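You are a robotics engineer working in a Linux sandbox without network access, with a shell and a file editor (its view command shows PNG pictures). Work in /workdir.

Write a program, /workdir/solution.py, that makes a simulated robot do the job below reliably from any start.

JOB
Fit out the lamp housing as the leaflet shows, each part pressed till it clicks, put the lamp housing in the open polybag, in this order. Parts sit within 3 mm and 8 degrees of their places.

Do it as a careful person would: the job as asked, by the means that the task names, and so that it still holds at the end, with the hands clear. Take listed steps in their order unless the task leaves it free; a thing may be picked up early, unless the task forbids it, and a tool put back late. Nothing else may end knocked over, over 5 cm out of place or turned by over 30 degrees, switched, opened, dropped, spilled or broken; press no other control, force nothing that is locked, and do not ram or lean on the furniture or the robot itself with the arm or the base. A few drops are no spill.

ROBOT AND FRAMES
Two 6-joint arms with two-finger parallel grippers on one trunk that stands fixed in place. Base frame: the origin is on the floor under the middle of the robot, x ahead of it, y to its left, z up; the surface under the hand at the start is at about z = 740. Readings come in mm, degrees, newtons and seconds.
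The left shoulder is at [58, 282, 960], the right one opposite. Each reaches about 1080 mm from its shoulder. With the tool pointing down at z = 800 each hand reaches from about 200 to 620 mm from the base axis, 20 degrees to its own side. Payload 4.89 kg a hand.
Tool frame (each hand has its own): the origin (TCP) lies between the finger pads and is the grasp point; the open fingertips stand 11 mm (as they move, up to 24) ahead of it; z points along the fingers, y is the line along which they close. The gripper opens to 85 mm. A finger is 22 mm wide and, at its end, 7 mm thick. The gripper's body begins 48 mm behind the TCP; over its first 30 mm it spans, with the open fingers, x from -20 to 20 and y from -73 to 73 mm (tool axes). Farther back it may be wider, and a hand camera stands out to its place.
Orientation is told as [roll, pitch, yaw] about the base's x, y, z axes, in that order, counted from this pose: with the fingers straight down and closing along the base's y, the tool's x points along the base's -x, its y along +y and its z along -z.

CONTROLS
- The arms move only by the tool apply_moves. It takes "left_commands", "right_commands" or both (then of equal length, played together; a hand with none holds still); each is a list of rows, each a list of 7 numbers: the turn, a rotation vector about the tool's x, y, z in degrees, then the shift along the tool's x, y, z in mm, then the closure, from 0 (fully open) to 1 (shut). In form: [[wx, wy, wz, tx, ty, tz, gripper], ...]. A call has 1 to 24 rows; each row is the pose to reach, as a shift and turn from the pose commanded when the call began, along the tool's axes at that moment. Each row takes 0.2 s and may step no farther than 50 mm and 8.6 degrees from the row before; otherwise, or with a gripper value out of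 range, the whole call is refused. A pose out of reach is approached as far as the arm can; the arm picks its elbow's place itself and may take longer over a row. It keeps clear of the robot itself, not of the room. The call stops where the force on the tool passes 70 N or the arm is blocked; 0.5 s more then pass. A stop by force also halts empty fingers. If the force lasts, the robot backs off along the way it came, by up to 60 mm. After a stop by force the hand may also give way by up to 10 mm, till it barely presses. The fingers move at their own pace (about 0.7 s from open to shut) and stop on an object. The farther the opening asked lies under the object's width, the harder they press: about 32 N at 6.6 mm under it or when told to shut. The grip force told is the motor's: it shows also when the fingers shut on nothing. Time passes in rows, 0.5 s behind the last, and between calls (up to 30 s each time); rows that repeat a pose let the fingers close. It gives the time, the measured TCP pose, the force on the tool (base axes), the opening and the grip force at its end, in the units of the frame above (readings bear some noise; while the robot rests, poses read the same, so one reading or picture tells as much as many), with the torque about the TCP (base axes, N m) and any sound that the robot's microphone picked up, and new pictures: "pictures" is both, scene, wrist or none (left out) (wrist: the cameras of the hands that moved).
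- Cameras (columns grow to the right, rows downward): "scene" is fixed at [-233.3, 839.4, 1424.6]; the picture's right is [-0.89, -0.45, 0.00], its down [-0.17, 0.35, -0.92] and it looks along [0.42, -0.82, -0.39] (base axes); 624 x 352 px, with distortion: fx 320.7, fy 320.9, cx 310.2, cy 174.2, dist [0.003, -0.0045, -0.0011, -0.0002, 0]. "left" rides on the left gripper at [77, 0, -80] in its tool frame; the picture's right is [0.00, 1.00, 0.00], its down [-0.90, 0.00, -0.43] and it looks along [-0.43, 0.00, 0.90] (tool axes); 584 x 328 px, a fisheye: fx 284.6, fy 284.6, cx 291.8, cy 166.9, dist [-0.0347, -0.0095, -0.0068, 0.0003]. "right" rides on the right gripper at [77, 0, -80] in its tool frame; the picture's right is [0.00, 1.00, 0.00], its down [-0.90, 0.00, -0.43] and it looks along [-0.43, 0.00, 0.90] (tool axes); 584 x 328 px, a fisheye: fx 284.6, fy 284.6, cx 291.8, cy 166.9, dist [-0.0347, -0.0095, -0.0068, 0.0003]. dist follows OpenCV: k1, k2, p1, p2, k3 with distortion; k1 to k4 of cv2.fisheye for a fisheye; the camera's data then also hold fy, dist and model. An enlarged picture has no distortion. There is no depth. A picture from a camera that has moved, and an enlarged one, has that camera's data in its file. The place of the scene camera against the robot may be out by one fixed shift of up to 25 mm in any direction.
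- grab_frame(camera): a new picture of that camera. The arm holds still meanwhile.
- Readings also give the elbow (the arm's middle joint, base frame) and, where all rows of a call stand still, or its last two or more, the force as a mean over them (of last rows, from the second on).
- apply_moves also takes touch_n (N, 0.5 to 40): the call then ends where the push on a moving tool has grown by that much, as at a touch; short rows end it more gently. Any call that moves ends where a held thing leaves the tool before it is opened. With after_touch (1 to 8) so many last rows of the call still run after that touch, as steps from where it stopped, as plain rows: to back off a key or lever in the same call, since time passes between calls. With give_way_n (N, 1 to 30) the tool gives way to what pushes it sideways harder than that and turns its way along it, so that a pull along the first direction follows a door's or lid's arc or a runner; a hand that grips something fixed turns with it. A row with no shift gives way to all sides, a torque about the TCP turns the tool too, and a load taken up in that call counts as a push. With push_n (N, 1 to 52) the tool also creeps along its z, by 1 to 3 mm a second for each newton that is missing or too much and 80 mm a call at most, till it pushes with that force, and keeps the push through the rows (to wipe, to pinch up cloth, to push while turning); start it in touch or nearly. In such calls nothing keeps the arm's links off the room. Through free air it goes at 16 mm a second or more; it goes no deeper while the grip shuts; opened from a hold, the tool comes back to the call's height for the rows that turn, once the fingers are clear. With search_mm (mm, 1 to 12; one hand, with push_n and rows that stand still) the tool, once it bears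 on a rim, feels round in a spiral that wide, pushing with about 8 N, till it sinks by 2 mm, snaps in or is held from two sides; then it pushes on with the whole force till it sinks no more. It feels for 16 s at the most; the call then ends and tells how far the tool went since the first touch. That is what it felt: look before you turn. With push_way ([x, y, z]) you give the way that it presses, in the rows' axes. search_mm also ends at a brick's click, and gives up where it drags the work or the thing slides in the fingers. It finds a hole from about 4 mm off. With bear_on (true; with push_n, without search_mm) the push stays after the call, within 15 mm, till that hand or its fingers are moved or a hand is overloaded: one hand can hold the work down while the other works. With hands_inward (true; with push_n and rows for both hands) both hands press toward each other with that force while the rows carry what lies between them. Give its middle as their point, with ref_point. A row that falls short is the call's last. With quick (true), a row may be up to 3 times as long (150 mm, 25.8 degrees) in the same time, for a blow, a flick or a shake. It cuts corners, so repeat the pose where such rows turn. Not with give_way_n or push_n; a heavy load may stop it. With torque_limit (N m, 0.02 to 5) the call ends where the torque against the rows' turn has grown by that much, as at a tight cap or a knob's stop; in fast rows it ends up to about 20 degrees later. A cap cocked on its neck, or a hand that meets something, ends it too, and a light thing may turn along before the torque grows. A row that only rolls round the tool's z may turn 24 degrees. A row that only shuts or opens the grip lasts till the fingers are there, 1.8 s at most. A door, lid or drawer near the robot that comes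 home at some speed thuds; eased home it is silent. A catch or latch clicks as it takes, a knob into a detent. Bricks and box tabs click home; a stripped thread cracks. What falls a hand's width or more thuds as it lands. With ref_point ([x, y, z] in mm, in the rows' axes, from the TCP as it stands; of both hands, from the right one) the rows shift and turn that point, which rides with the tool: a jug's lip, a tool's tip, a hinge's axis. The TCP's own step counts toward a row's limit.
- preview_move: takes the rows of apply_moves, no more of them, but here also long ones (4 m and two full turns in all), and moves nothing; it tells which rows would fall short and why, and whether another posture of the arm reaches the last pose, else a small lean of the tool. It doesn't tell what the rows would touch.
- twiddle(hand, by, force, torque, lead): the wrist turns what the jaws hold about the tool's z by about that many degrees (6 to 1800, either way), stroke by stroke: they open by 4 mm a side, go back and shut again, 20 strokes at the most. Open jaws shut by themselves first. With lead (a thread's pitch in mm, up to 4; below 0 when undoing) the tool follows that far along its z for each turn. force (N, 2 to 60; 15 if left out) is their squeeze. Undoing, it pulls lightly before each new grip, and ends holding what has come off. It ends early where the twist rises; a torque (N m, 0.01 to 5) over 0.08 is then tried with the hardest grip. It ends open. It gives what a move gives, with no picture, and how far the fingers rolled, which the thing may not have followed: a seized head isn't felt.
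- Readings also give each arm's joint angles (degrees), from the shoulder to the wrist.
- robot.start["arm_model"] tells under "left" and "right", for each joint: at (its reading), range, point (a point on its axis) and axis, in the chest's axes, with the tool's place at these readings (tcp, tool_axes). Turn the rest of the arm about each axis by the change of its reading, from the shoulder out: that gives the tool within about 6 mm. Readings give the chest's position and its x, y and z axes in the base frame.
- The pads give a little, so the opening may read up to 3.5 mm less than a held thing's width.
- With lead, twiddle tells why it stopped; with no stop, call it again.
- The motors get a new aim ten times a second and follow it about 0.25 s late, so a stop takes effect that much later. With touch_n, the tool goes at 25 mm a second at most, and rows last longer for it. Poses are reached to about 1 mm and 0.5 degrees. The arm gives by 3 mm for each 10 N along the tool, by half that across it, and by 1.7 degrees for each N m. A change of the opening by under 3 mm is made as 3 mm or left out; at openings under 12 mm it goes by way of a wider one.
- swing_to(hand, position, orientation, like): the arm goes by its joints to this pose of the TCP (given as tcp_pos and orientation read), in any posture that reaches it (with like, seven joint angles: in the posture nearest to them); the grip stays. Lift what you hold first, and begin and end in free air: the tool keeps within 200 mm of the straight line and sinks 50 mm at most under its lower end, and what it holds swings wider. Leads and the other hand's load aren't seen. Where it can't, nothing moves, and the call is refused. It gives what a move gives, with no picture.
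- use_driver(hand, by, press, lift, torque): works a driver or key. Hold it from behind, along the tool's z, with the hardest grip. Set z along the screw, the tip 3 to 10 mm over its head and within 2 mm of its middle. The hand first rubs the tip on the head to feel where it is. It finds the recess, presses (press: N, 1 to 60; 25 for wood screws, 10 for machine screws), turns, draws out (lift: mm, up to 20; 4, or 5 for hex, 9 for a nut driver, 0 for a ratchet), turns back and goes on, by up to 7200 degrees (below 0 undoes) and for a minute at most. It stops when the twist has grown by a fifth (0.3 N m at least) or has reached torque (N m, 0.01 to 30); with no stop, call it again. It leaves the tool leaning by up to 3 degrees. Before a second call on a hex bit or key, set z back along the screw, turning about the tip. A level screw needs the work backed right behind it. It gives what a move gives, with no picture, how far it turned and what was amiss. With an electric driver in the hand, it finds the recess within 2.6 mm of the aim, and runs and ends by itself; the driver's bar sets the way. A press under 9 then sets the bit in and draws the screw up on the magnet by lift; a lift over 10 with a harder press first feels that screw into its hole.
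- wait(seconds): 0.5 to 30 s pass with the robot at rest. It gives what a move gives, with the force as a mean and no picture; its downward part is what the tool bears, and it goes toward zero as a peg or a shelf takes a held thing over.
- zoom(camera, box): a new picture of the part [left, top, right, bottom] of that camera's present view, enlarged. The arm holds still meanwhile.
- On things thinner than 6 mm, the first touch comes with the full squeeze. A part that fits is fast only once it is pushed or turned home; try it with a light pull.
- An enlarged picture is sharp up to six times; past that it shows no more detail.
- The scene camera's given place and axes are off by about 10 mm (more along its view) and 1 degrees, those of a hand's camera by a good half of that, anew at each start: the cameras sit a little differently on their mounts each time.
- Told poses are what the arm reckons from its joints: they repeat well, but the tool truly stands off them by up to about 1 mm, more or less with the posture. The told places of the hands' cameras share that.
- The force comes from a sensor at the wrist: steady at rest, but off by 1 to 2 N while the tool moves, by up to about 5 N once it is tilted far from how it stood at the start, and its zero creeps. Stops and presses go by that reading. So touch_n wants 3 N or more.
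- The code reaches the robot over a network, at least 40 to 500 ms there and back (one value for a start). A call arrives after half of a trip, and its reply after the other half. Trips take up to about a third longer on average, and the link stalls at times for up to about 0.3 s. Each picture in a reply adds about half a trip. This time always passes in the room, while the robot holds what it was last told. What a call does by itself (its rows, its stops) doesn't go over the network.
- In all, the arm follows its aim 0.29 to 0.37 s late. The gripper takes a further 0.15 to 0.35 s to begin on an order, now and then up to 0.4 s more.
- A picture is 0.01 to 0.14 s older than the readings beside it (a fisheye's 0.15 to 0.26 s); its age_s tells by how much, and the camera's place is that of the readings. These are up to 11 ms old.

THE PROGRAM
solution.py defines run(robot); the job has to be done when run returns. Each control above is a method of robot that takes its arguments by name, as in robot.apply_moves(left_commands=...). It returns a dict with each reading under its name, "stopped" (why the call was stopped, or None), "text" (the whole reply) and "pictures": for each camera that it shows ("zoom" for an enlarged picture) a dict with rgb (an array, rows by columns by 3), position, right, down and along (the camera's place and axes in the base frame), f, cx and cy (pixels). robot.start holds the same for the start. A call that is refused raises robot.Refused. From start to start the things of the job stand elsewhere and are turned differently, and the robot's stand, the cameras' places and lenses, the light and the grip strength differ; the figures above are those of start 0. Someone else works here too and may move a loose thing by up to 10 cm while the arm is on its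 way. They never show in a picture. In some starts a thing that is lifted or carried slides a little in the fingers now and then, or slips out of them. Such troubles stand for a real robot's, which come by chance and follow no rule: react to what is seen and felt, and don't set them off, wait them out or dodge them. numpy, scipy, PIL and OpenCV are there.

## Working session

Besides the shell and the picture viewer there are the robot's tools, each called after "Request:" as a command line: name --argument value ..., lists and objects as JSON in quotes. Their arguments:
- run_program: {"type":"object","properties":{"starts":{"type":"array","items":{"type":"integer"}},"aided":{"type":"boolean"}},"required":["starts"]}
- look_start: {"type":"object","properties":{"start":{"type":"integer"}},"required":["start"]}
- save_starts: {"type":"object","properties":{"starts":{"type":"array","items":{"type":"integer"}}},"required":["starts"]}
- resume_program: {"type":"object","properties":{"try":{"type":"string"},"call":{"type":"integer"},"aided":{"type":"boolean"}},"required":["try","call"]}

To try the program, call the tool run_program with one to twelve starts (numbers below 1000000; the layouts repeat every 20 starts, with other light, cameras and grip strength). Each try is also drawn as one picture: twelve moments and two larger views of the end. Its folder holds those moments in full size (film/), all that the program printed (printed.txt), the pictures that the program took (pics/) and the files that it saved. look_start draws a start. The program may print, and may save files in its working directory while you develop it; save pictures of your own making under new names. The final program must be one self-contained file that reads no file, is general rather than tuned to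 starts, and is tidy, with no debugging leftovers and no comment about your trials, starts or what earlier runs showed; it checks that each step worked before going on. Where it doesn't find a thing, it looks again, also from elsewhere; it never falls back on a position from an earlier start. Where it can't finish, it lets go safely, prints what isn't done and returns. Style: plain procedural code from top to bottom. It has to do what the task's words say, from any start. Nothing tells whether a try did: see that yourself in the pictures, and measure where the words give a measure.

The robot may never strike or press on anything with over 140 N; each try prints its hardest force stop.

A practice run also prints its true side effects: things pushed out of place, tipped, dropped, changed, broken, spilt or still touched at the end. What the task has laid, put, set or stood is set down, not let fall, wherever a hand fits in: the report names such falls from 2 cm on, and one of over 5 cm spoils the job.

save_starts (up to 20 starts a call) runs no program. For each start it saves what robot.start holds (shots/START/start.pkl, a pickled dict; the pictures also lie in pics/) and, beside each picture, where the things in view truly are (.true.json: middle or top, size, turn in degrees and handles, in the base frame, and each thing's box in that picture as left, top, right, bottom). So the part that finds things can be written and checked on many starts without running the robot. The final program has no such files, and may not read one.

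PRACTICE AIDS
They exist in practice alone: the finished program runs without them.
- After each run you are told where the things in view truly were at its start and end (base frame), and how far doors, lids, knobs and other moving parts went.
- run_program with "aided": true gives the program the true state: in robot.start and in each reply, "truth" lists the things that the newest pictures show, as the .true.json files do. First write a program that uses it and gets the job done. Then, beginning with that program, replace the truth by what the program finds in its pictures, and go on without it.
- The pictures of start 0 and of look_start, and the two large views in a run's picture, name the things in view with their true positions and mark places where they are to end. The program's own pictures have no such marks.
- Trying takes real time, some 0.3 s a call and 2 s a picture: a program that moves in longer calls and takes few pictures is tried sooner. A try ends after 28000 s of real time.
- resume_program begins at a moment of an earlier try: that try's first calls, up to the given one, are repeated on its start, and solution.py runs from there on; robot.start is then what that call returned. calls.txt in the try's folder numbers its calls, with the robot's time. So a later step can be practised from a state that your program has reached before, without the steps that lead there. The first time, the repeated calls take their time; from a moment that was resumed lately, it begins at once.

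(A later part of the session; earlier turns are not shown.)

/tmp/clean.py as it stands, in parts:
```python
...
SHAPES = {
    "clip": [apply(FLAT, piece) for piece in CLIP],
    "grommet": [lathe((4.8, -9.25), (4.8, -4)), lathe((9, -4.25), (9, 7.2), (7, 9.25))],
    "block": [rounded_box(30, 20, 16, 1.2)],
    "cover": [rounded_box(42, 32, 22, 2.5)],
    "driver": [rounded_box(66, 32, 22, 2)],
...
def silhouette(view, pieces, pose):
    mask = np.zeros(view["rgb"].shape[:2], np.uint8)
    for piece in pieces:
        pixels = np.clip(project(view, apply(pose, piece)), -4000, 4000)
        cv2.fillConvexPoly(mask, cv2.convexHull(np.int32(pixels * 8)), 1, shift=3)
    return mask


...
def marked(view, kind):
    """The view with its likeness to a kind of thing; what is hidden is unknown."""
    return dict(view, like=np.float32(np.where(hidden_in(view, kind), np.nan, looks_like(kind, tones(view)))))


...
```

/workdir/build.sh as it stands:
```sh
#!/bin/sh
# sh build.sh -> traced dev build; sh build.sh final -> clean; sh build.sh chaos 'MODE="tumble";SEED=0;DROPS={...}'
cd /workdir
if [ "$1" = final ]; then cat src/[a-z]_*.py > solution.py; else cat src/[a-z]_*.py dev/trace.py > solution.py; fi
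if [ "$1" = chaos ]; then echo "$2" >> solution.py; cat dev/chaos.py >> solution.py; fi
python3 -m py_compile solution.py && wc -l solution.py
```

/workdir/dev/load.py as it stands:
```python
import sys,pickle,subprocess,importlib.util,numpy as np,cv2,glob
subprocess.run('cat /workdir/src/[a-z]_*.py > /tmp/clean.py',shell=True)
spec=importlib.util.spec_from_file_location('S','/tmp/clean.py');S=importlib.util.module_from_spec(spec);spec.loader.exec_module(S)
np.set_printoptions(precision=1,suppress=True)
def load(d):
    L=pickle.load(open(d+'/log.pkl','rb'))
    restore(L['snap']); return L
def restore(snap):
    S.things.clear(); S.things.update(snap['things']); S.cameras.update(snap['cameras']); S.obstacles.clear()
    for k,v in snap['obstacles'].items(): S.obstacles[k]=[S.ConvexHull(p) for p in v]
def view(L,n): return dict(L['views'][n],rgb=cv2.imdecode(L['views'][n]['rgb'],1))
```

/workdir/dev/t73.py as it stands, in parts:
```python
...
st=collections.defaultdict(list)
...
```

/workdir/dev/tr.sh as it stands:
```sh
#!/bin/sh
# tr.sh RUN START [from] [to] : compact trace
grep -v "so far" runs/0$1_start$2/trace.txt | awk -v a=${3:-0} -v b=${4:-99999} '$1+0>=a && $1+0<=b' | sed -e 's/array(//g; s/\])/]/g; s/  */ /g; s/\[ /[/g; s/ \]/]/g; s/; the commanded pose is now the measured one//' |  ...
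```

```bash
cd /workdir; cat >> dev/t73.py <<'E'
c=collections.defaultdict(collections.Counter)
for r in st[('back','y','108')]: c[(r[3]+2)//4*4][r[0]]+=1
print(dict(c)); print([r for r in st[('back','y','108')] if r[0]=='miss'])
E
python3 dev/t73.py | tail -2 | cut -c1-2500
```

```text
{52: Counter({'ok': 71, 'miss': 19}), 44: Counter({'ok': 21, 'miss': 6, 'touch': 1}), 36: Counter({'ok': 27, 'miss': 14, 'touch': 6}), 64: Counter({'ok': 11}), 48: Counter({'ok': 1})}
[('miss', '034:61', 5.1, 50), ('miss', '036:12', 4.0, 50), ('miss', '036:12', 4.4, 50), ('miss', '036:12', 4.1, 50), ('miss', '036:12', 4.5, 50), ('miss', '036:12', 4.7, 50), ('miss', '036:12', 4.2, 50), ('miss', '036:12', 6.0, 50), ('miss', '036:12', 5.3, 50), ('miss', '036:12', 6.4, 34), ('miss', '036:12', 4.9, 34), ('miss', '036:12', 7.7, 34), ('miss', '036:12', 5.4, 50), ('miss', '036:12', 5.4, 50), ('miss', '036:12', 4.0, 50), ('miss', '036:12', 5.2, 34), ('miss', '036:12', 7.7, 34), ('miss', '036:12', 10.6, 34), ('miss', '036:12', 5.3, 42), ('miss', '036:12', 5.1, 42), ('miss', '036:12', 7.8, 42), ('miss', '036:12', 7.7, 50), ('miss', '036:12', 5.0, 50), ('miss', '036:12', 5.4, 34), ('miss', '036:12', 9.0, 50), ('miss', '036:12', 6.1, 50), ('miss', '036:12', 7.2, 34), ('miss', '036:12', 8.4, 50), ('miss', '036:12', 9.2, 34), ('miss', '036:12', 12.8, 34), ('miss', '036:12', 10.1, 42), ('miss', '036:12', 7.3, 50), ('miss', '036:12', 7.6, 34), ('miss', '036:12', 7.5, 34), ('miss', '036:12', 6.0, 34), ('miss', '036:12', 8.0, 42), ('miss', '036:12', 6.2, 42), ('miss', '046:148', 4.3, 34), ('miss', '055:191', 7.0, 50)]
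```

```bash
cd /workdir; sh build.sh; cp -r src /tmp/src_071
```

```text
1817 solution.py
```

Request:
run_program --starts '[277,297,317,298,294,270,245,246,247,248,253,255]'

```text
start 277: the program ran to its end; ended at 776 s after 352 calls; force stops 0; side effects: none; picture: runs/071_start277/film.png
truly, at the start (base frame, mm): spring clip middle [490.0, 112.0, 751.0], turned 126.0 degrees; spring clip middle [759.0, 174.0, 747.0], turned -47.0 degrees; cable grommet middle [452.0, -125.0, 749.0], turned 59.0 degrees; terminal block middle [671.0, 155.0, 748.0], turned -112.0 degrees; terminal cover middle [793.0, 291.0, 751.0], turned 4.0 degrees; lamp driver middle [697.0, 67.0, 751.0], turned -32.0 degrees; lamp housing middle [612.0, -100.0, 802.0], turned -90.0 degrees; open polybag middle [612.0, -390.0, 779.0]
truly, at the end (base frame, mm): spring clip middle [610.0, -465.0, 765.0], turned -89.0 degrees; spring clip middle [609.0, -311.0, 765.0], turned 91.0 degrees; cable grommet middle [610.0, -388.0, 783.0], turned 101.0 degrees; terminal block middle [576.0, -388.0, 789.0], turned -90.0 degrees; terminal cover middle [576.0, -388.0, 792.0], turned -90.0 degrees; lamp driver middle [643.0, -388.0, 792.0], turned -90.0 degrees; lamp housing middle [610.0, -388.0, 772.0], turned -90.0 degrees; open polybag middle [612.0, -390.0, 778.0]

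start 297: the program ran to its end; ended at 1021 s after 488 calls; force stops 0; side effects: none; picture: runs/071_start297/film.png
truly, at the start (base frame, mm): spring clip middle [490.0, 112.0, 751.0], turned 126.0 degrees; spring clip middle [759.0, 174.0, 747.0], turned -47.0 degrees; cable grommet middle [452.0, -125.0, 749.0], turned 59.0 degrees; terminal block middle [671.0, 155.0, 748.0], turned -112.0 degrees; terminal cover middle [793.0, 291.0, 751.0], turned 4.0 degrees; lamp driver middle [697.0, 67.0, 751.0], turned -32.0 degrees; lamp housing middle [612.0, -100.0, 802.0], turned -90.0 degrees; open polybag middle [612.0, -390.0, 779.0]
truly, at the end (base frame, mm): spring clip middle [610.0, -470.0, 765.0], turned -92.0 degrees; spring clip middle [610.0, -316.0, 765.0], turned 90.0 degrees; cable grommet middle [610.0, -393.0, 783.0], turned -149.0 degrees; terminal block middle [576.0, -393.0, 789.0], turned -90.0 degrees; terminal cover middle [576.0, -393.0, 792.0], turned 90.0 degrees; lamp driver middle [643.0, -393.0, 792.0], turned -90.0 degrees; lamp housing middle [610.0, -393.0, 772.0], turned -90.0 degrees; open polybag middle [612.0, -390.0, 778.0]

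start 317: the program ran to its end; ended at 936 s after 493 calls; force stops 0; side effects: none; picture: runs/071_start317/film.png
truly, at the start (base frame, mm): spring clip middle [490.0, 112.0, 751.0], turned 126.0 degrees; spring clip middle [759.0, 174.0, 747.0], turned -47.0 degrees; cable grommet middle [452.0, -125.0, 749.0], turned 59.0 degrees; terminal block middle [671.0, 155.0, 748.0], turned -112.0 degrees; terminal cover middle [793.0, 291.0, 751.0], turned 4.0 degrees; lamp driver middle [697.0, 67.0, 751.0], turned -32.0 degrees; lamp housing middle [612.0, -100.0, 802.0], turned -90.0 degrees; open polybag middle [612.0, -390.0, 779.0]
truly, at the end (base frame, mm): spring clip middle [609.0, -465.0, 765.0], turned -90.0 degrees; spring clip middle [609.0, -310.0, 765.0], turned 90.0 degrees; cable grommet middle [609.0, -388.0, 783.0], turned -160.0 degrees; terminal block middle [575.0, -387.0, 789.0], turned -90.0 degrees; terminal cover middle [575.0, -387.0, 792.0], turned 90.0 degrees; lamp driver middle [642.0, -388.0, 792.0], turned -90.0 degrees; lamp housing middle [609.0, -388.0, 772.0], turned -90.0 degrees; open polybag middle [612.0, -390.0, 778.0]

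start 298: the program ran to its end; ended at 665 s after 340 calls; force stops 0; side effects: none; picture: runs/071_start298/film.png
truly, at the start (base frame, mm): spring clip middle [545.0, 286.0, 745.0], turned -56.0 degrees; spring clip middle [759.0, 148.0, 747.0], turned -7.0 degrees; cable grommet middle [645.0, 284.0, 749.0], turned 16.0 degrees; terminal block middle [703.0, 315.0, 748.0], turned -79.0 degrees; terminal cover middle [518.0, -49.0, 751.0], turned -58.0 degrees; lamp driver middle [664.0, 131.0, 751.0], turned 103.0 degrees; lamp housing middle [662.0, -50.0, 802.0], turned -90.0 degrees; open polybag middle [662.0, -340.0, 779.0]
truly, at the end (base frame, mm): spring clip middle [668.0, -415.0, 765.0], turned -91.0 degrees; spring clip middle [669.0, -261.0, 765.0], turned 90.0 degrees; cable grommet middle [668.0, -338.0, 783.0], turned 141.0 degrees; terminal block middle [634.0, -338.0, 789.0], turned -90.0 degrees; terminal cover middle [634.0, -338.0, 792.0], turned -90.0 degrees; lamp driver middle [701.0, -338.0, 792.0], turned -90.0 degrees; lamp housing middle [668.0, -338.0, 772.0], turned -90.0 degrees; open polybag middle [662.0, -340.0, 778.0]

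start 294: the program ran to its end; ended at 698 s after 340 calls; force stops 0; side effects: none; picture: runs/071_start294/film.png
truly, at the start (base frame, mm): spring clip middle [865.0, 58.0, 747.0], turned -43.0 degrees; spring clip middle [539.0, 235.0, 745.0], turned 131.0 degrees; cable grommet middle [892.0, 158.0, 749.0], turned 9.0 degrees; terminal block middle [615.0, 39.0, 748.0], turned -36.0 degrees; terminal cover middle [677.0, 85.0, 751.0], turned 143.0 degrees; lamp driver middle [755.0, 142.0, 751.0], turned -76.0 degrees; lamp housing middle [662.0, -100.0, 802.0], turned -90.0 degrees; open polybag middle [662.0, -390.0, 779.0]
truly, at the end (base frame, mm): spring clip middle [661.0, -309.0, 765.0], turned 90.0 degrees; spring clip middle [661.0, -463.0, 765.0], turned -90.0 degrees; cable grommet middle [661.0, -386.0, 783.0], turned 97.0 degrees; terminal block middle [627.0, -386.0, 789.0], turned -90.0 degrees; terminal cover middle [627.0, -386.0, 792.0], turned 90.0 degrees; lamp driver middle [694.0, -386.0, 792.0], turned -90.0 degrees; lamp housing middle [661.0, -386.0, 772.0], turned -90.0 degrees; open polybag middle [662.0, -390.0, 778.0]

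start 270: the program ran to its end; ended at 654 s after 344 calls; force stops 0; side effects: none; picture: runs/071_start270/film.png
truly, at the start (base frame, mm): spring clip middle [857.0, 65.0, 747.0], turned -165.0 degrees; spring clip middle [572.0, 307.0, 748.0], turned 36.0 degrees; cable grommet middle [773.0, 322.0, 749.0], turned 28.0 degrees; terminal block middle [656.0, 363.0, 748.0], turned -87.0 degrees; terminal cover middle [766.0, 184.0, 751.0], turned -106.0 degrees; lamp driver middle [557.0, 104.0, 751.0], turned 78.0 degrees; lamp housing middle [712.0, 0.0, 802.0], turned -90.0 degrees; open polybag middle [712.0, -290.0, 779.0]
truly, at the end (base frame, mm): spring clip middle [711.0, -363.0, 765.0], turned -91.0 degrees; spring clip middle [711.0, -209.0, 765.0], turned 90.0 degrees; cable grommet middle [711.0, -286.0, 783.0], turned -92.0 degrees; terminal block middle [677.0, -286.0, 789.0], turned -90.0 degrees; terminal cover middle [677.0, -286.0, 792.0], turned -90.0 degrees; lamp driver middle [744.0, -286.0, 792.0], turned -90.0 degrees; lamp housing middle [711.0, -286.0, 772.0], turned -90.0 degrees; open polybag middle [712.0, -290.0, 778.0]

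start 245: the program ran to its end; ended at 626 s after 328 calls; force stops 0; side effects: none; picture: runs/071_start245/film.png
truly, at the start (base frame, mm): spring clip middle [387.0, 367.0, 747.0], turned 2.0 degrees; spring clip middle [793.0, 390.0, 747.0], turned 36.0 degrees; cable grommet middle [658.0, 229.0, 749.0], turned 75.0 degrees; terminal block middle [659.0, 425.0, 748.0], turned 8.0 degrees; terminal cover middle [601.0, 290.0, 751.0], turned -168.0 degrees; lamp driver middle [408.0, 113.0, 751.0], turned -30.0 degrees; lamp housing middle [562.0, 100.0, 802.0], turned -90.0 degrees; open polybag middle [562.0, -190.0, 779.0]; leaflet middle [813.0, 69.0, 873.0], turned -96.0 degrees
truly, at the end (base frame, mm): spring clip middle [562.0, -114.0, 765.0], turned 90.0 degrees; spring clip middle [560.0, -268.0, 765.0], turned -91.0 degrees; cable grommet middle [561.0, -191.0, 783.0], turned 165.0 degrees; terminal block middle [527.0, -190.0, 789.0], turned -90.0 degrees; terminal cover middle [527.0, -190.0, 792.0], turned -90.0 degrees; lamp driver middle [594.0, -191.0, 792.0], turned -90.0 degrees; lamp housing middle [561.0, -191.0, 772.0], turned -90.0 degrees; open polybag middle [562.0, -190.0, 778.0]

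start 246: the program ran to its end; ended at 746 s after 374 calls; force stops 0; side effects: none; picture: runs/071_start246/film.png
truly, at the start (base frame, mm): spring clip middle [876.0, 76.0, 747.0], turned -75.0 degrees; spring clip middle [766.0, 134.0, 747.0], turned -88.0 degrees; cable grommet middle [531.0, 83.0, 749.0], turned -95.0 degrees; terminal block middle [757.0, 91.0, 748.0], turned 8.0 degrees; terminal cover middle [707.0, 327.0, 751.0], turned 157.0 degrees; lamp driver middle [557.0, 6.0, 751.0], turned -55.0 degrees; lamp housing middle [712.0, -50.0, 802.0], turned -90.0 degrees; open polybag middle [712.0, -340.0, 779.0]
truly, at the end (base frame, mm): spring clip middle [710.0, -413.0, 765.0], turned -89.0 degrees; spring clip middle [709.0, -259.0, 765.0], turned 90.0 degrees; cable grommet middle [709.0, -336.0, 783.0], turned 102.0 degrees; terminal block middle [675.0, -336.0, 789.0], turned 90.0 degrees; terminal cover middle [675.0, -336.0, 792.0], turned 90.0 degrees; lamp driver middle [742.0, -336.0, 792.0], turned -90.0 degrees; lamp housing middle [709.0, -336.0, 772.0], turned -90.0 degrees; open polybag middle [712.0, -340.0, 778.0]

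start 247: the program ran to its end; ended at 859 s after 441 calls; force stops 0; side effects: none; picture: runs/071_start247/film.png
truly, at the start (base frame, mm): spring clip middle [677.0, 437.0, 747.0], turned -104.0 degrees; spring clip middle [781.0, 193.0, 747.0], turned 69.0 degrees; cable grommet middle [769.0, 236.0, 749.0], turned 3.0 degrees; terminal block middle [584.0, 34.0, 748.0], turned -179.0 degrees; terminal cover middle [747.0, 372.0, 751.0], turned 93.0 degrees; lamp driver middle [837.0, 92.0, 751.0], turned 91.0 degrees; lamp housing middle [712.0, 50.0, 802.0], turned -90.0 degrees; open polybag middle [712.0, -240.0, 779.0]
truly, at the end (base frame, mm): spring clip middle [713.0, -314.0, 765.0], turned -90.0 degrees; spring clip middle [713.0, -160.0, 765.0], turned 89.0 degrees; cable grommet middle [713.0, -237.0, 783.0], turned -169.0 degrees; terminal block middle [679.0, -238.0, 789.0], turned -90.0 degrees; terminal cover middle [679.0, -238.0, 792.0], turned 90.0 degrees; lamp driver middle [746.0, -237.0, 792.0], turned -90.0 degrees; lamp housing middle [713.0, -237.0, 772.0], turned -90.0 degrees; open polybag middle [712.0, -240.0, 778.0]

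start 248: the program ran to its end; ended at 869 s after 386 calls; force stops 0; side effects: none; picture: runs/071_start248/film.png
truly, at the start (base frame, mm): spring clip middle [498.0, 319.0, 747.0], turned 147.0 degrees; spring clip middle [669.0, 187.0, 747.0], turned 70.0 degrees; cable grommet middle [582.0, 258.0, 749.0], turned 36.0 degrees; terminal block middle [713.0, 238.0, 748.0], turned -12.0 degrees; terminal cover middle [831.0, 290.0, 751.0], turned 52.0 degrees; lamp driver middle [487.0, 36.0, 751.0], turned 77.0 degrees; lamp housing middle [612.0, -50.0, 802.0], turned -90.0 degrees; open polybag middle [612.0, -340.0, 779.0]
truly, at the end (base frame, mm): spring clip middle [612.0, -414.0, 765.0], turned -92.0 degrees; spring clip middle [613.0, -260.0, 765.0], turned 89.0 degrees; cable grommet middle [613.0, -337.0, 783.0], turned 28.0 degrees; terminal block middle [579.0, -337.0, 789.0], turned 90.0 degrees; terminal cover middle [579.0, -337.0, 792.0], turned 90.0 degrees; lamp driver middle [646.0, -337.0, 792.0], turned -90.0 degrees; lamp housing middle [613.0, -337.0, 772.0], turned -90.0 degrees; open polybag middle [612.0, -340.0, 778.0]

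start 253: the program ran to its end; ended at 678 s after 336 calls; force stops 0; side effects: none; picture: runs/071_start253/film.png
truly, at the start (base frame, mm): spring clip middle [612.0, 384.0, 747.0], turned -113.0 degrees; spring clip middle [642.0, 210.0, 747.0], turned -16.0 degrees; cable grommet middle [433.0, 214.0, 749.0], turned -65.0 degrees; terminal block middle [499.0, 13.0, 748.0], turned -40.0 degrees; terminal cover middle [629.0, 318.0, 751.0], turned 102.0 degrees; lamp driver middle [723.0, 199.0, 751.0], turned -161.0 degrees; lamp housing middle [612.0, 50.0, 802.0], turned -90.0 degrees; open polybag middle [612.0, -240.0, 779.0]
truly, at the end (base frame, mm): spring clip middle [615.0, -314.0, 765.0], turned -90.0 degrees; spring clip middle [614.0, -160.0, 765.0], turned 89.0 degrees; cable grommet middle [615.0, -237.0, 783.0], turned 83.0 degrees; terminal block middle [581.0, -237.0, 789.0], turned -90.0 degrees; terminal cover middle [581.0, -237.0, 792.0], turned 90.0 degrees; lamp driver middle [648.0, -237.0, 792.0], turned -90.0 degrees; lamp housing middle [615.0, -237.0, 772.0], turned -90.0 degrees; open polybag middle [612.0, -240.0, 778.0]

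start 255: the program ran to its end; ended at 703 s after 355 calls; force stops 0; side effects: none; picture: runs/071_start255/film.png
truly, at the start (base frame, mm): spring clip middle [581.0, 343.0, 755.0], turned 159.0 degrees; spring clip middle [568.0, 505.0, 747.0], turned 0.0 degrees; cable grommet middle [877.0, 220.0, 749.0], turned -176.0 degrees; terminal block middle [839.0, 417.0, 748.0], turned -173.0 degrees; terminal cover middle [716.0, 464.0, 751.0], turned 124.0 degrees; lamp driver middle [847.0, 8.0, 751.0], turned 84.0 degrees; lamp housing middle [712.0, 100.0, 802.0], turned -90.0 degrees; open polybag middle [712.0, -190.0, 779.0]
truly, at the end (base frame, mm): spring clip middle [711.0, -265.0, 765.0], turned -90.0 degrees; spring clip middle [711.0, -111.0, 765.0], turned 90.0 degrees; cable grommet middle [711.0, -188.0, 783.0], turned -75.0 degrees; terminal block middle [677.0, -188.0, 789.0], turned 91.0 degrees; terminal cover middle [677.0, -188.0, 792.0], turned 90.0 degrees; lamp driver middle [744.0, -188.0, 792.0], turned -90.0 degrees; lamp housing middle [711.0, -188.0, 772.0], turned -90.0 degrees; open polybag middle [712.0, -190.0, 778.0]
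```

```bash
cd /workdir; python3 dev/t42.py 71 | cut -c1-260
```

```text
071:245
071:246 moved:clip
071:247 slip:clip(r185,z79,t6)
071:248 moved:grommet
071:253
071:255
071:270
071:277 moved:grommet
071:294 NO PLAN
071:297 slip:clip(r233,z37,t65) slip:clip(r178,z79,t3) slip:housing(r89,z202,t127) search housing
071:298
071:317 takefail:clip moved:clip moved:clip moved:clip
```

```bash
cd /workdir; W=170 sh dev/tr.sh 71 317 100 480; echo;  W=170 sh dev/tr.sh 71 297 100 330 | head -32; W=200 sh dev/tr.sh 71 297 880 1100
```

```text
 108.3 pose clip left 0.92 ([759.6, 173.3, 746.9], [-0., 100., 0.], 1) views [19, 20, 21] call 50
 108.3 plan left cost 4.0 close x tilt 0 open +10 roll 50 to [747. -20.] next left
 126.8 take o 40.3 grip N 31.7 missed [-0.8 0. -0.] call 58
 [0.3 0.4 1.4] 
 155.7 pose clip left 0.88 ([748.6, -16.7, 744.1], [-0., 0., 100.], 3) views [24, 25, 26] call 71
 155.7 plan left cost 0.0 close y tilt 23 open +10 SEAT 0
 179.0 take o 13.5 grip N 32.0 missed [0.1 -0. -0.2] call 80
 184.7 housing True [0.6 0.4] -0.1 views [28]
 [0.5 0.1 -0.4] 8N
 205.6 ! left [613.2 -6.3 810.1] F [-3.1, -2.2, 15.8] o 13.5 ['heard: snap']
 206.8 press [0.5 -0.2 -1.8] F [0.0, -1.8, 7.3]
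 225.7 pose clip left 0.93 ([489.7, 113. , 751.5], [-17., -6., -98.], 126) views [30, 31, 32] call 108
 225.7 plan left cost 6.3 close y tilt 35 open +5 roll 108 to [597. 105.] next right
 246.0 TAKE FAILED o 18.8 grip N 0.1 missed [0. 0. 0.] call 117
 255.8 housing True [0.4 -0.4] -0.2 views [34, 35]
 258.0 deck clear view 36
 276.3 pose clip left 0.93 ([486.9, 110.7, 751.5], [-17., -7., -98.], 139) views [38, 39, 40] call 132
 276.3 plan right cost 9.3 close y tilt 35 open +5 roll 108 to [747. -45.] next right
 298.3 pose clip right 0.94 ([486.4, 110.5, 751.2], [-15., -3., -99.], 139) views [42, 43, 44] call 141
 298.3 plan right cost 7.3 close y tilt 36 open +5 roll 108 to [747. -45.] next right
 306.0 NOT THERE view 45
 306.0 TAKE FAILED o 19.1 grip N 0.1 missed [0. 0. 0.] call 144
 311.6 housing True [-0.4 0.1] 0.1 views [46, 47]
 313.7 deck clear view 48
 327.9 pose clip right 0.94 ([486.3, 110.4, 751.1], [-15., -1., -99.], 139) views [50, 51, 52] call 157
 327.9 plan right cost 7.1 close y tilt 36 open +5 roll 108 to [747. -45.] next right
 335.1 NOT THERE view 53
 335.1 TAKE FAILED o 19.1 grip N 0.0 missed [0. 0. 0.] call 160
 340.6 housing True [-0. -0.2] -0.0 views [54, 55]
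 342.8 deck clear view 56
 356.8 pose clip right 0.94 ([486.2, 110.5, 751.2], [-15., -3., -99.], 139) views [58, 59, 60] call 173
 356.8 plan right cost 8.2 close y tilt 36 open +5 roll 108 to [747. -45.] next right
 364.2 NOT THERE view 61
 364.2 TAKE FAILED o 19.1 grip N 0.1 missed [0. 0. 0.] call 176
 369.9 housing True [0. 0.2] 0.0 views [62, 63]
 372.2 deck clear view 64
 386.2 pose clip right 0.91 ([486. , 110.1, 751.3], [-17., 0., -99.], 139) views [66, 67, 68] call 189
 386.2 plan right cost 6.2 close y tilt 35 open +10 roll 108 to [747. -45.] next right
 404.2 take o 13.5 grip N 31.8 missed [0.3 0. 0.4] call 197
 [-0.2 0.3 0.6] 
 437.9 pose clip right 0.92 ([749.3, -53.8, 744.1], [-0., 0., 100.], 109) views [71, 72, 73] call 211
 437.9 plan right cost 2.0 close y tilt 23 open +10 SEAT 1
 455.4 take o 13.5 grip N 32.3 missed [-0. 0. -0.4] call 219
 465.2 housing True [-0.1 0.3] 0.1 views [75]

 114.8 pose clip left 0.92 ([760. , 173.5, 746.9], [-0., 100., 0.], 1) views [19, 20, 21] call 50
 114.8 plan left cost 4.0 close x tilt 0 open +10 roll 50 to [747. -21.] next left
 133.1 take o 40.5 grip N 34.3 missed [0.3 0. 0.6] call 58
 [0.1 0.2 1.2] 
 162.9 pose clip left 0.90 ([749. , -19.1, 744.1], [-0., 0., 100.], 6) views [24, 25, 26] call 71
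 162.9 plan left cost 0.0 close y tilt 23 open +10 SEAT 0
 186.3 take o 13.5 grip N 33.6 missed [0.2 -0. 0.5] call 80
 191.9 housing True [0.6 1.2] -0.3 views [28]
 [0.1 -0.1 1.5] 7N
 212.9 ! left [613.1 -6.1 811.6] F [-3.9, 0.3, 18.2] o 13.5 ['heard: snap']
 214.1 press [0.1 -0.1 0.4] F [-0.7, -0.2, 8.2]
 233.7 pose clip left 0.93 ([490.2, 113. , 751.5], [-17., -6., -98.], 126) views [30, 31, 32] call 107
 233.7 plan left cost 6.3 close y tilt 35 open +5 roll 108 to [597. 104.] next right
 251.6 ! left [499.4 104. 777.7] F [0.8, 0.3, 0.9] o 0.0 ['stopped in row 2 (left hand): the held thing left the tool']
 255.2 TAKE FAILED o 18.9 grip N 0.1 missed [0. 0. 0.] call 116
 255.2 housing True [-0.8 -1.5] 0.5 views [34]
 265.3 deck clear view 35
 284.6 pose clip left 0.93 ([486.5, 105.3, 751.4], [-17., -5., -98.], 162) views [37, 38, 39] call 129
 284.6 plan right cost 9.3 close y tilt 35 open +5 roll 108 to [772. -96.] next right
 307.7 pose clip right 0.94 ([485.5, 104.5, 751.3], [-17., -3., -99.], 162) views [41, 42, 43] call 138
 307.7 plan right cost 14.8 close y tilt 10 open +10 roll 0 to [597. 104.] next left
 327.8 take o 13.5 grip N 34.0 missed [0.5 0. -0.7] call 146
 [-0. 0.6 4.3] 8N [-0. -1.4 4.5] 4N [-0.1 0.6 6.7] 4N
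 917.4 ! left [647.5 -98.9 838.1] F [-2.9, 2.1, 17.4] o 66.0 ['heard: snap']
 918.6 press [-0. 1.1 3.2] F [0.7, -2.6, 6.4]
 922.7 housing True [-2.1 -0.6] 0.5 views [92]
 934.5 bag 0.83 [609.3 -387.2] 0 view 93
 950.6 ! right [611.4 -190.1 942.3] F [-0.2, 1.0, -0.2] o 0.0 ['heard: thud', 'stopped in row 8 (right hand): the held thing left the tool']
 955.5 CARRY FAILED
 971.4 search housing True [582.1 -168.1 804.8] tilt 25.4 yaw -11.5 views 94
 976.5 bag 0.84 [609.3 -393.2] 0 view 98
 [0. 0. -0.9] 
1014.9 carried
1014.9 housing True [0.3 -0.6] -0.0 views [99]
1017.8 bag 0.67 [609.4 -386.8] 0 view 100
1020.7 END cpu 87 calls 488
```

```bash
cd /workdir; cat > dev/t76.py <<'E'
import sys; sys.path.insert(0,'/workdir/dev')
from load import *
ims=[]
for a in sys.argv[1:]:
    r,s=a.split(':'); L=pickle.load(open('/workdir/runs/%03d_start%s/log.pkl'%(int(r),s),'rb'))
    for _,kind,ns,_,ok,P,snap in [e for e in L['events'] if e[0]=='there' and not e[4]][:3]:
        restore(snap); v=S.marked(view(L,ns[0]),kind); m=S.silhouette(v,S.SHAPES[kind],P)>0; l=v['like'][m]
        print(a,kind,np.sum(l<0.3),np.sum(l>=0),m.sum())
        im=np.ascontiguousarray(v['rgb'][...,::-1]); cv2.drawContours(im,cv2.findContours(np.uint8(m),0,1)[0],-1,(0,0,255))
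        lk=cv2.cvtColor(np.uint8(np.nan_to_num(v['like'],nan=0.4)*255),cv2.COLOR_GRAY2BGR); cv2.drawContours(lk,cv2.findContours(np.uint8(m),0,1)[0],-1,(0,0,255))
        ims.append(np.vstack([cv2.resize(im,(420,420)),cv2.resize(lk,(420,420))]))
cv2.imwrite('/workdir/v/m.png',np.hstack(ims))
E
python3 dev/t76.py 71:317
```

```text
71:317 clip 2055 6505 6505
71:317 clip 2014 6497 6497
71:317 clip 2130 6565 6565
```

View /workdir/v/m.png

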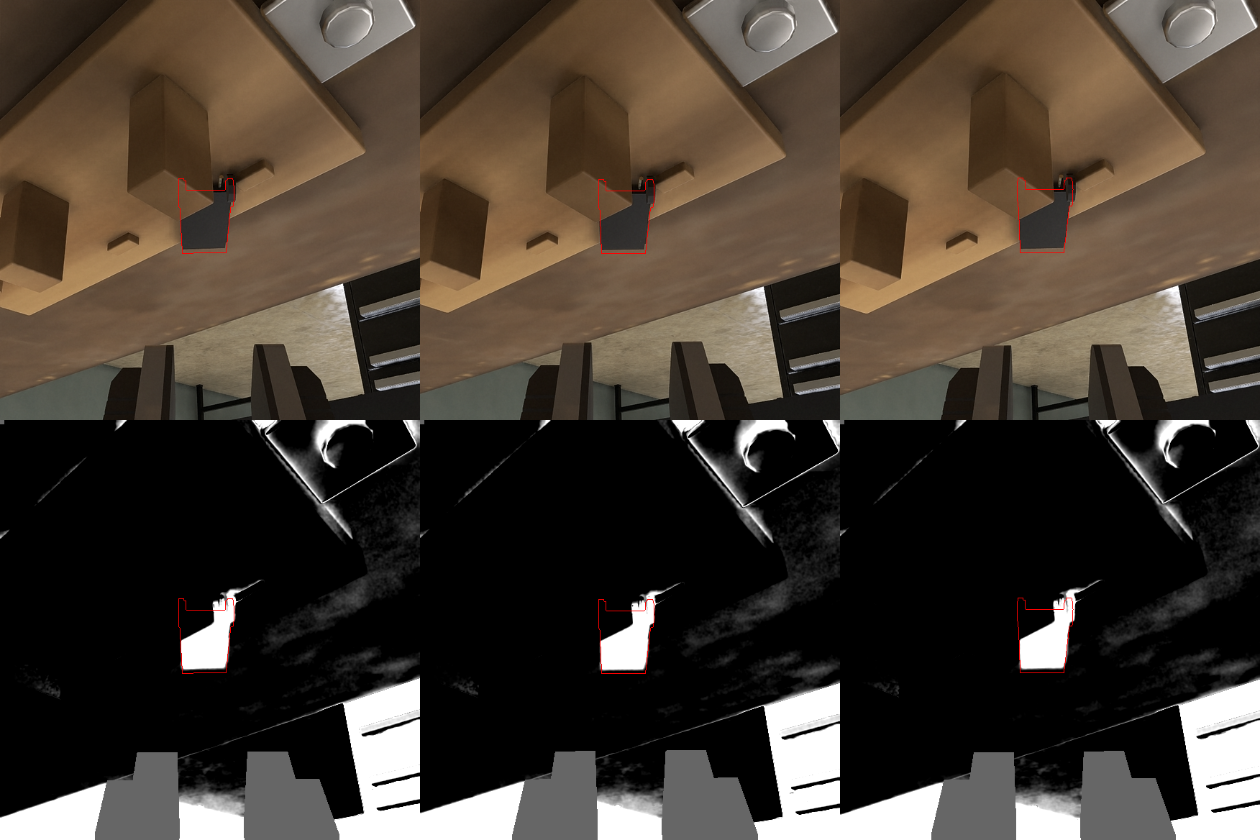

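```bash
cd /workdir; cat src/d_see.py src/e_housing.py
```

```text
# ---------------------------------------------------------------- pictures

def picture_pose(picture):
    left, _, right = np.linalg.svd(np.c_[picture["right"], picture["down"], picture["along"]])
    pose = shift(picture["position"])
    pose[:3, :3] = left @ right
    return pose


def small_pose(numbers):
    pose = shift(numbers[:3])
    pose[:3, :3] = Rotation.from_rotvec(numbers[3:], degrees=True).as_matrix()
    return pose


def eye_of(view):
    """The camera's pose, corrected for how it really sits on its mount."""
    return view["told"] @ cameras[view["hand"]]["correction"] if view["hand"] else view["told"]


def project(view, points, eye=None):
    seen = apply(inv(eye_of(view) if eye is None else eye), points)
    return seen[..., :2] / np.maximum(seen[..., 2:], 1) * view["f"] + view["centre"]


def sample(image, pixels, outside=0):
    return cv2.remap(image, np.float32(pixels), None, cv2.INTER_LINEAR, borderValue=(outside,) * 3)


def silhouette(view, pieces, pose):
    mask = np.zeros(view["rgb"].shape[:2], np.uint8)
    for piece in pieces:
        pixels = np.clip(project(view, apply(pose, piece)), -4000, 4000)
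        cv2.fillConvexPoly(mask, cv2.convexHull(np.int32(pixels * 8)), 1, shift=3)
    return mask


def grown(mask, size):
    return cv2.dilate(np.uint8(mask), np.ones((size, size), np.uint8)) > 0


def shrunk(mask, size):
    return ~grown(~mask, size)


def photograph(robot, hand, target, radius):
    """An enlarged picture of what lies within the radius of the target."""
    camera = cameras[hand]
    ray = apply(inv(tool_pose(hand) @ camera["mount"] @ camera["correction"]), target)
    middle = camera["centre"] + camera["f"] * np.radians(angle_between(ray, UP)) * ray[:2] / (norm(ray[:2]) + 1e-9)
    half = np.clip(camera["f"] * np.arctan(radius / norm(ray)), 45, min(camera["size"]) / 2)
    middle = np.clip(middle, half, camera["size"] - half)
    picture = robot.zoom(camera=hand, box=[*map(float, middle - half), *map(float, middle + half)])["pictures"]["zoom"]
    in_front = finger_shape(readings[hand + "_opening"]) + ([loads[hand]] if hand in loads else [])
    return {"hand": hand, "rgb": picture["rgb"], "f": picture["f"], "centre": np.array([picture["cx"], picture["cy"]]),
            "told": picture_pose(picture), "in front": in_front, "tool": tool_pose(hand)}


def in_sight(target, eye):
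    """Whether no large thing stands between the eye and a place on the bench."""
    line = target + np.outer(range(12, 200, 6), unit(eye - target))
    others = [name for name in obstacles if name not in LARGE]
    return (gap_to_obstacles(line, others) > np.minimum(9, norm(line - target, axis=1) / 8)).all()


def viewpoint(hand, target, distance, azimuth, elevation, unhidden):
    """The free tool pose from which the camera sees the target most nearly as wished, or None."""
    others = product(range(-160, 161, 20), (88, 80, 72, 64, 56, 48, 40), (1, 1.25, 1.5))
    wishes = [(azimuth, elevation, 1), *others]
    wishes.sort(key=lambda w: abs(w[0] - azimuth) + 2.5 * abs(w[1] - elevation) + 100 * w[2])
    facing = heading(wrist_of(hand, target, -UP)[1])
    for swing, slope, farther in wishes:
        stand = shift(target) @ turn(UP, facing + swing)
        eye = apply(stand @ turn(Y, slope), [-distance * farther, 0, 0])
        pose = stand @ turn(Y, 180 + slope - 64.5 - np.clip(slope - 64.5, 0, 12))
        pose[:3, 3] += eye - (pose @ cameras[hand]["mount"])[:3, 3]
        if (spare_reach(hand, pose) > 3 and (not unhidden or in_sight(target, eye))
                and room(hand, pose, readings[hand + "_opening"]) > 22):
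            return pose
    return None


def look(robot, hand, target, radius, distance, azimuth, elevation, unhidden=False):
    pose = viewpoint(hand, target, distance, azimuth, elevation, unhidden)
    if pose is None and unhidden:
        pose = viewpoint(hand, target, distance, azimuth, elevation, False)
    if pose is not None:
        go_to(robot, hand, pose)
    return photograph(robot, hand, target, radius)


def begin(robot):
    readings.update(robot.start)
    add_obstacle("table", [box((200, 1600), (-1000, 1000), (-50, 0))], shift(0, 0, TABLE))
    for hand in HANDS:
        picture = robot.start["pictures"][hand]
        jaws[hand] = 85
        cameras[hand] = {"mount": inv(tool_pose(hand)) @ picture_pose(picture), "correction": np.eye(4),
                         "f": picture["f"], "centre": np.array([picture["cx"], picture["cy"]]),
                         "size": np.array(picture["rgb"].shape[1::-1])}


# ---------------------------------------------------------------- finding flat patterns

def plane_points(half_x, half_y, step):
    return np.meshgrid(np.arange(-half_x, half_x + step / 2, step), np.arange(-half_y, half_y + step / 2, step),
                       indexing="ij")


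def flatten(view, image, pose, half_x, half_y, step):
    """The image as it would look painted on the xy plane of the pose."""
    x, y = plane_points(half_x, half_y, step)
    return sample(image, project(view, apply(pose, np.dstack([x, y, 0 * x]))))


def match(view, image, pattern, pose, reach, angles=(0,)):
    """Slides and turns a pattern on the xy plane of the pose. Returns the best likeness and its pose.

    A pattern is its half sizes along x and y, the step at which it is sampled and a function that paints it.
    """
    half_x, half_y, step, paint = pattern
    template = cv2.GaussianBlur(np.float32(paint(*plane_points(half_x, half_y, step))), (0, 0), 2)
    best = (-1, pose)
    for angle in angles:
        turned = pose @ turn(UP, angle)
        flat = flatten(view, image, turned, half_x + reach, half_y + reach, step)
        flat[::2] += 0.04  # a faint hatching, so that blank areas match nothing
        _, likeness, _, (column, row) = cv2.minMaxLoc(cv2.matchTemplate(flat, template, cv2.TM_CCOEFF_NORMED))
        if likeness > best[0]:
            best = (likeness, turned @ shift(row * step - reach, column * step - reach, 0))
    return best


def brightness(view):
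    return np.log(np.float32(view["rgb"]).mean(2) + 20)


def fingers_in(view):
    """The pixels that the fingers and their load hide."""
    return grown(silhouette(view, view["in front"], view["tool"]), 15)


# ---------------------------------------------------------------- the housing, and the cameras' true mounts

def paint_cross(x, y):
    return 1.0 - ((np.maximum(abs(x), abs(y)) < 1.7) & (np.minimum(abs(x), abs(y)) < 0.4))


def paint_deck(x, y):
    seats = (abs(x) < 18) & (abs(abs(y) - 66.8) < 4.5)
    return 1.0 - (seats | (np.hypot(x, y) < 5) | (np.hypot(x + 33, abs(y) - 34) < 1.5))


DISC = (116, 116, 2, lambda x, y: np.hypot(x, y) < 82)
DECK = (38, 74, 0.5, paint_deck)
STRIPE = (28, 36, 0.5, lambda x, y: (abs(x - 20) < 2) & (abs(y) < 30))  # on top of the fitted driver
SCREW = (4, 4, 0.1, lambda x, y: (np.hypot(x, y) < 2.7) * (0.4 + 0.6 * paint_cross(x, y)))
CROSS = (1.4, 1.4, 0.1, paint_cross)
BOSS = (2.8, 2.8, 0.1, lambda x, y: np.hypot(x, y) > 1.4)


def match_deck(view, housing, reach, angles=(0,)):
    """Finds the housing roughly, by the small dark things on its deck. Returns the likeness and the pose."""
    darker = cv2.morphologyEx(brightness(view), cv2.MORPH_BLACKHAT, np.ones((41, 41), np.uint8))
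    return match(view, -np.maximum(darker, 0.35), DECK, housing, reach, angles)


def landmarks(view, housing, reach):
    """The screws and boss holes that the view shows, as (view, place on the housing, pixel)."""
    image, hidden, found = brightness(view), np.float32(fingers_in(view)), []
    for point in np.vstack([SCREWS, BOSSES]):
        pattern, least = (SCREW, 0.6) if abs(point[1]) > 50 else (BOSS, 0.76)
        likeness, pose = match(view, image, pattern, housing @ shift(point), reach)
        if pattern is SCREW:
            cross = match(view, image, CROSS, pose, 0.8)
            likeness, pose = cross if cross[0] > least else (likeness, pose)
        pixel = project(view, pose[:3, 3])
        if likeness > least and sample(hidden, [[pixel]], 1)[0, 0] == 0:
            found.append((view, point, pixel))
    return found


def landmark_errors(marks, housing, correction=None):
    """How far the landmarks lie from where the housing's pose puts them, in mm."""
    result = []
    for view, point, pixel in marks:
        eye = None if correction is None else view["told"] @ correction
        scale = norm(view["told"][:3, 3] - housing[:3, 3]) / view["f"]
        result.extend((project(view, apply(housing, point), eye) - pixel) * scale)
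    return np.array(result)


def landmarks_met(errors):
    return np.sum(norm(errors.reshape(-1, 2), axis=1) < 0.7)


def solve_mount(views, housing):
    """Fits the camera's mount and the housing's pose to the landmarks. Returns that pose, or None if they disagree."""
    def errors(numbers):
        return np.r_[landmark_errors(marks, housing @ small_pose(numbers[:3] @ SLIDING), small_pose(numbers[3:])),
                     numbers[3:] / [50, 50, 50, 8, 8, 8]]

    numbers, camera = np.zeros(9), cameras[views[0]["hand"]]
    poses = [match_deck(view, housing, 14)[1] for view in views]
    for reach in (6, 3, 1.2, 1):
        marks = [mark for view, pose in zip(views, poses) for mark in landmarks(view, pose, reach)]
        fit = least_squares(errors, numbers, loss="cauchy", f_scale=reach / 4)
        numbers = fit.x
        camera["correction"] = small_pose(numbers[3:])
        poses = [housing @ small_pose(numbers[:3] @ SLIDING)] * len(views)
    bosses = sum(abs(point[1]) < 50 for _, point, _ in marks)
    if landmarks_met(fit.fun[:-6]) >= 15 and bosses >= 4:
        return poses[0]
    camera["correction"] = np.eye(4)
    return None


def measure_housing(views, housing, free=SLIDING):
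    """The housing's exact pose, near the one given, or None if the views show too few landmarks there."""
    for reach in (6, 1.5):
        marks = [mark for view in views for mark in landmarks(view, housing, reach)]
        if len(marks) < len(free):
            return None
        fit = least_squares(lambda numbers: landmark_errors(marks, housing @ small_pose(numbers @ free)),
                            np.zeros(len(free)), loss="cauchy", f_scale=0.4)
        housing = housing @ small_pose(fit.x @ free)
    return housing if landmarks_met(fit.fun) >= len(free) else None
```

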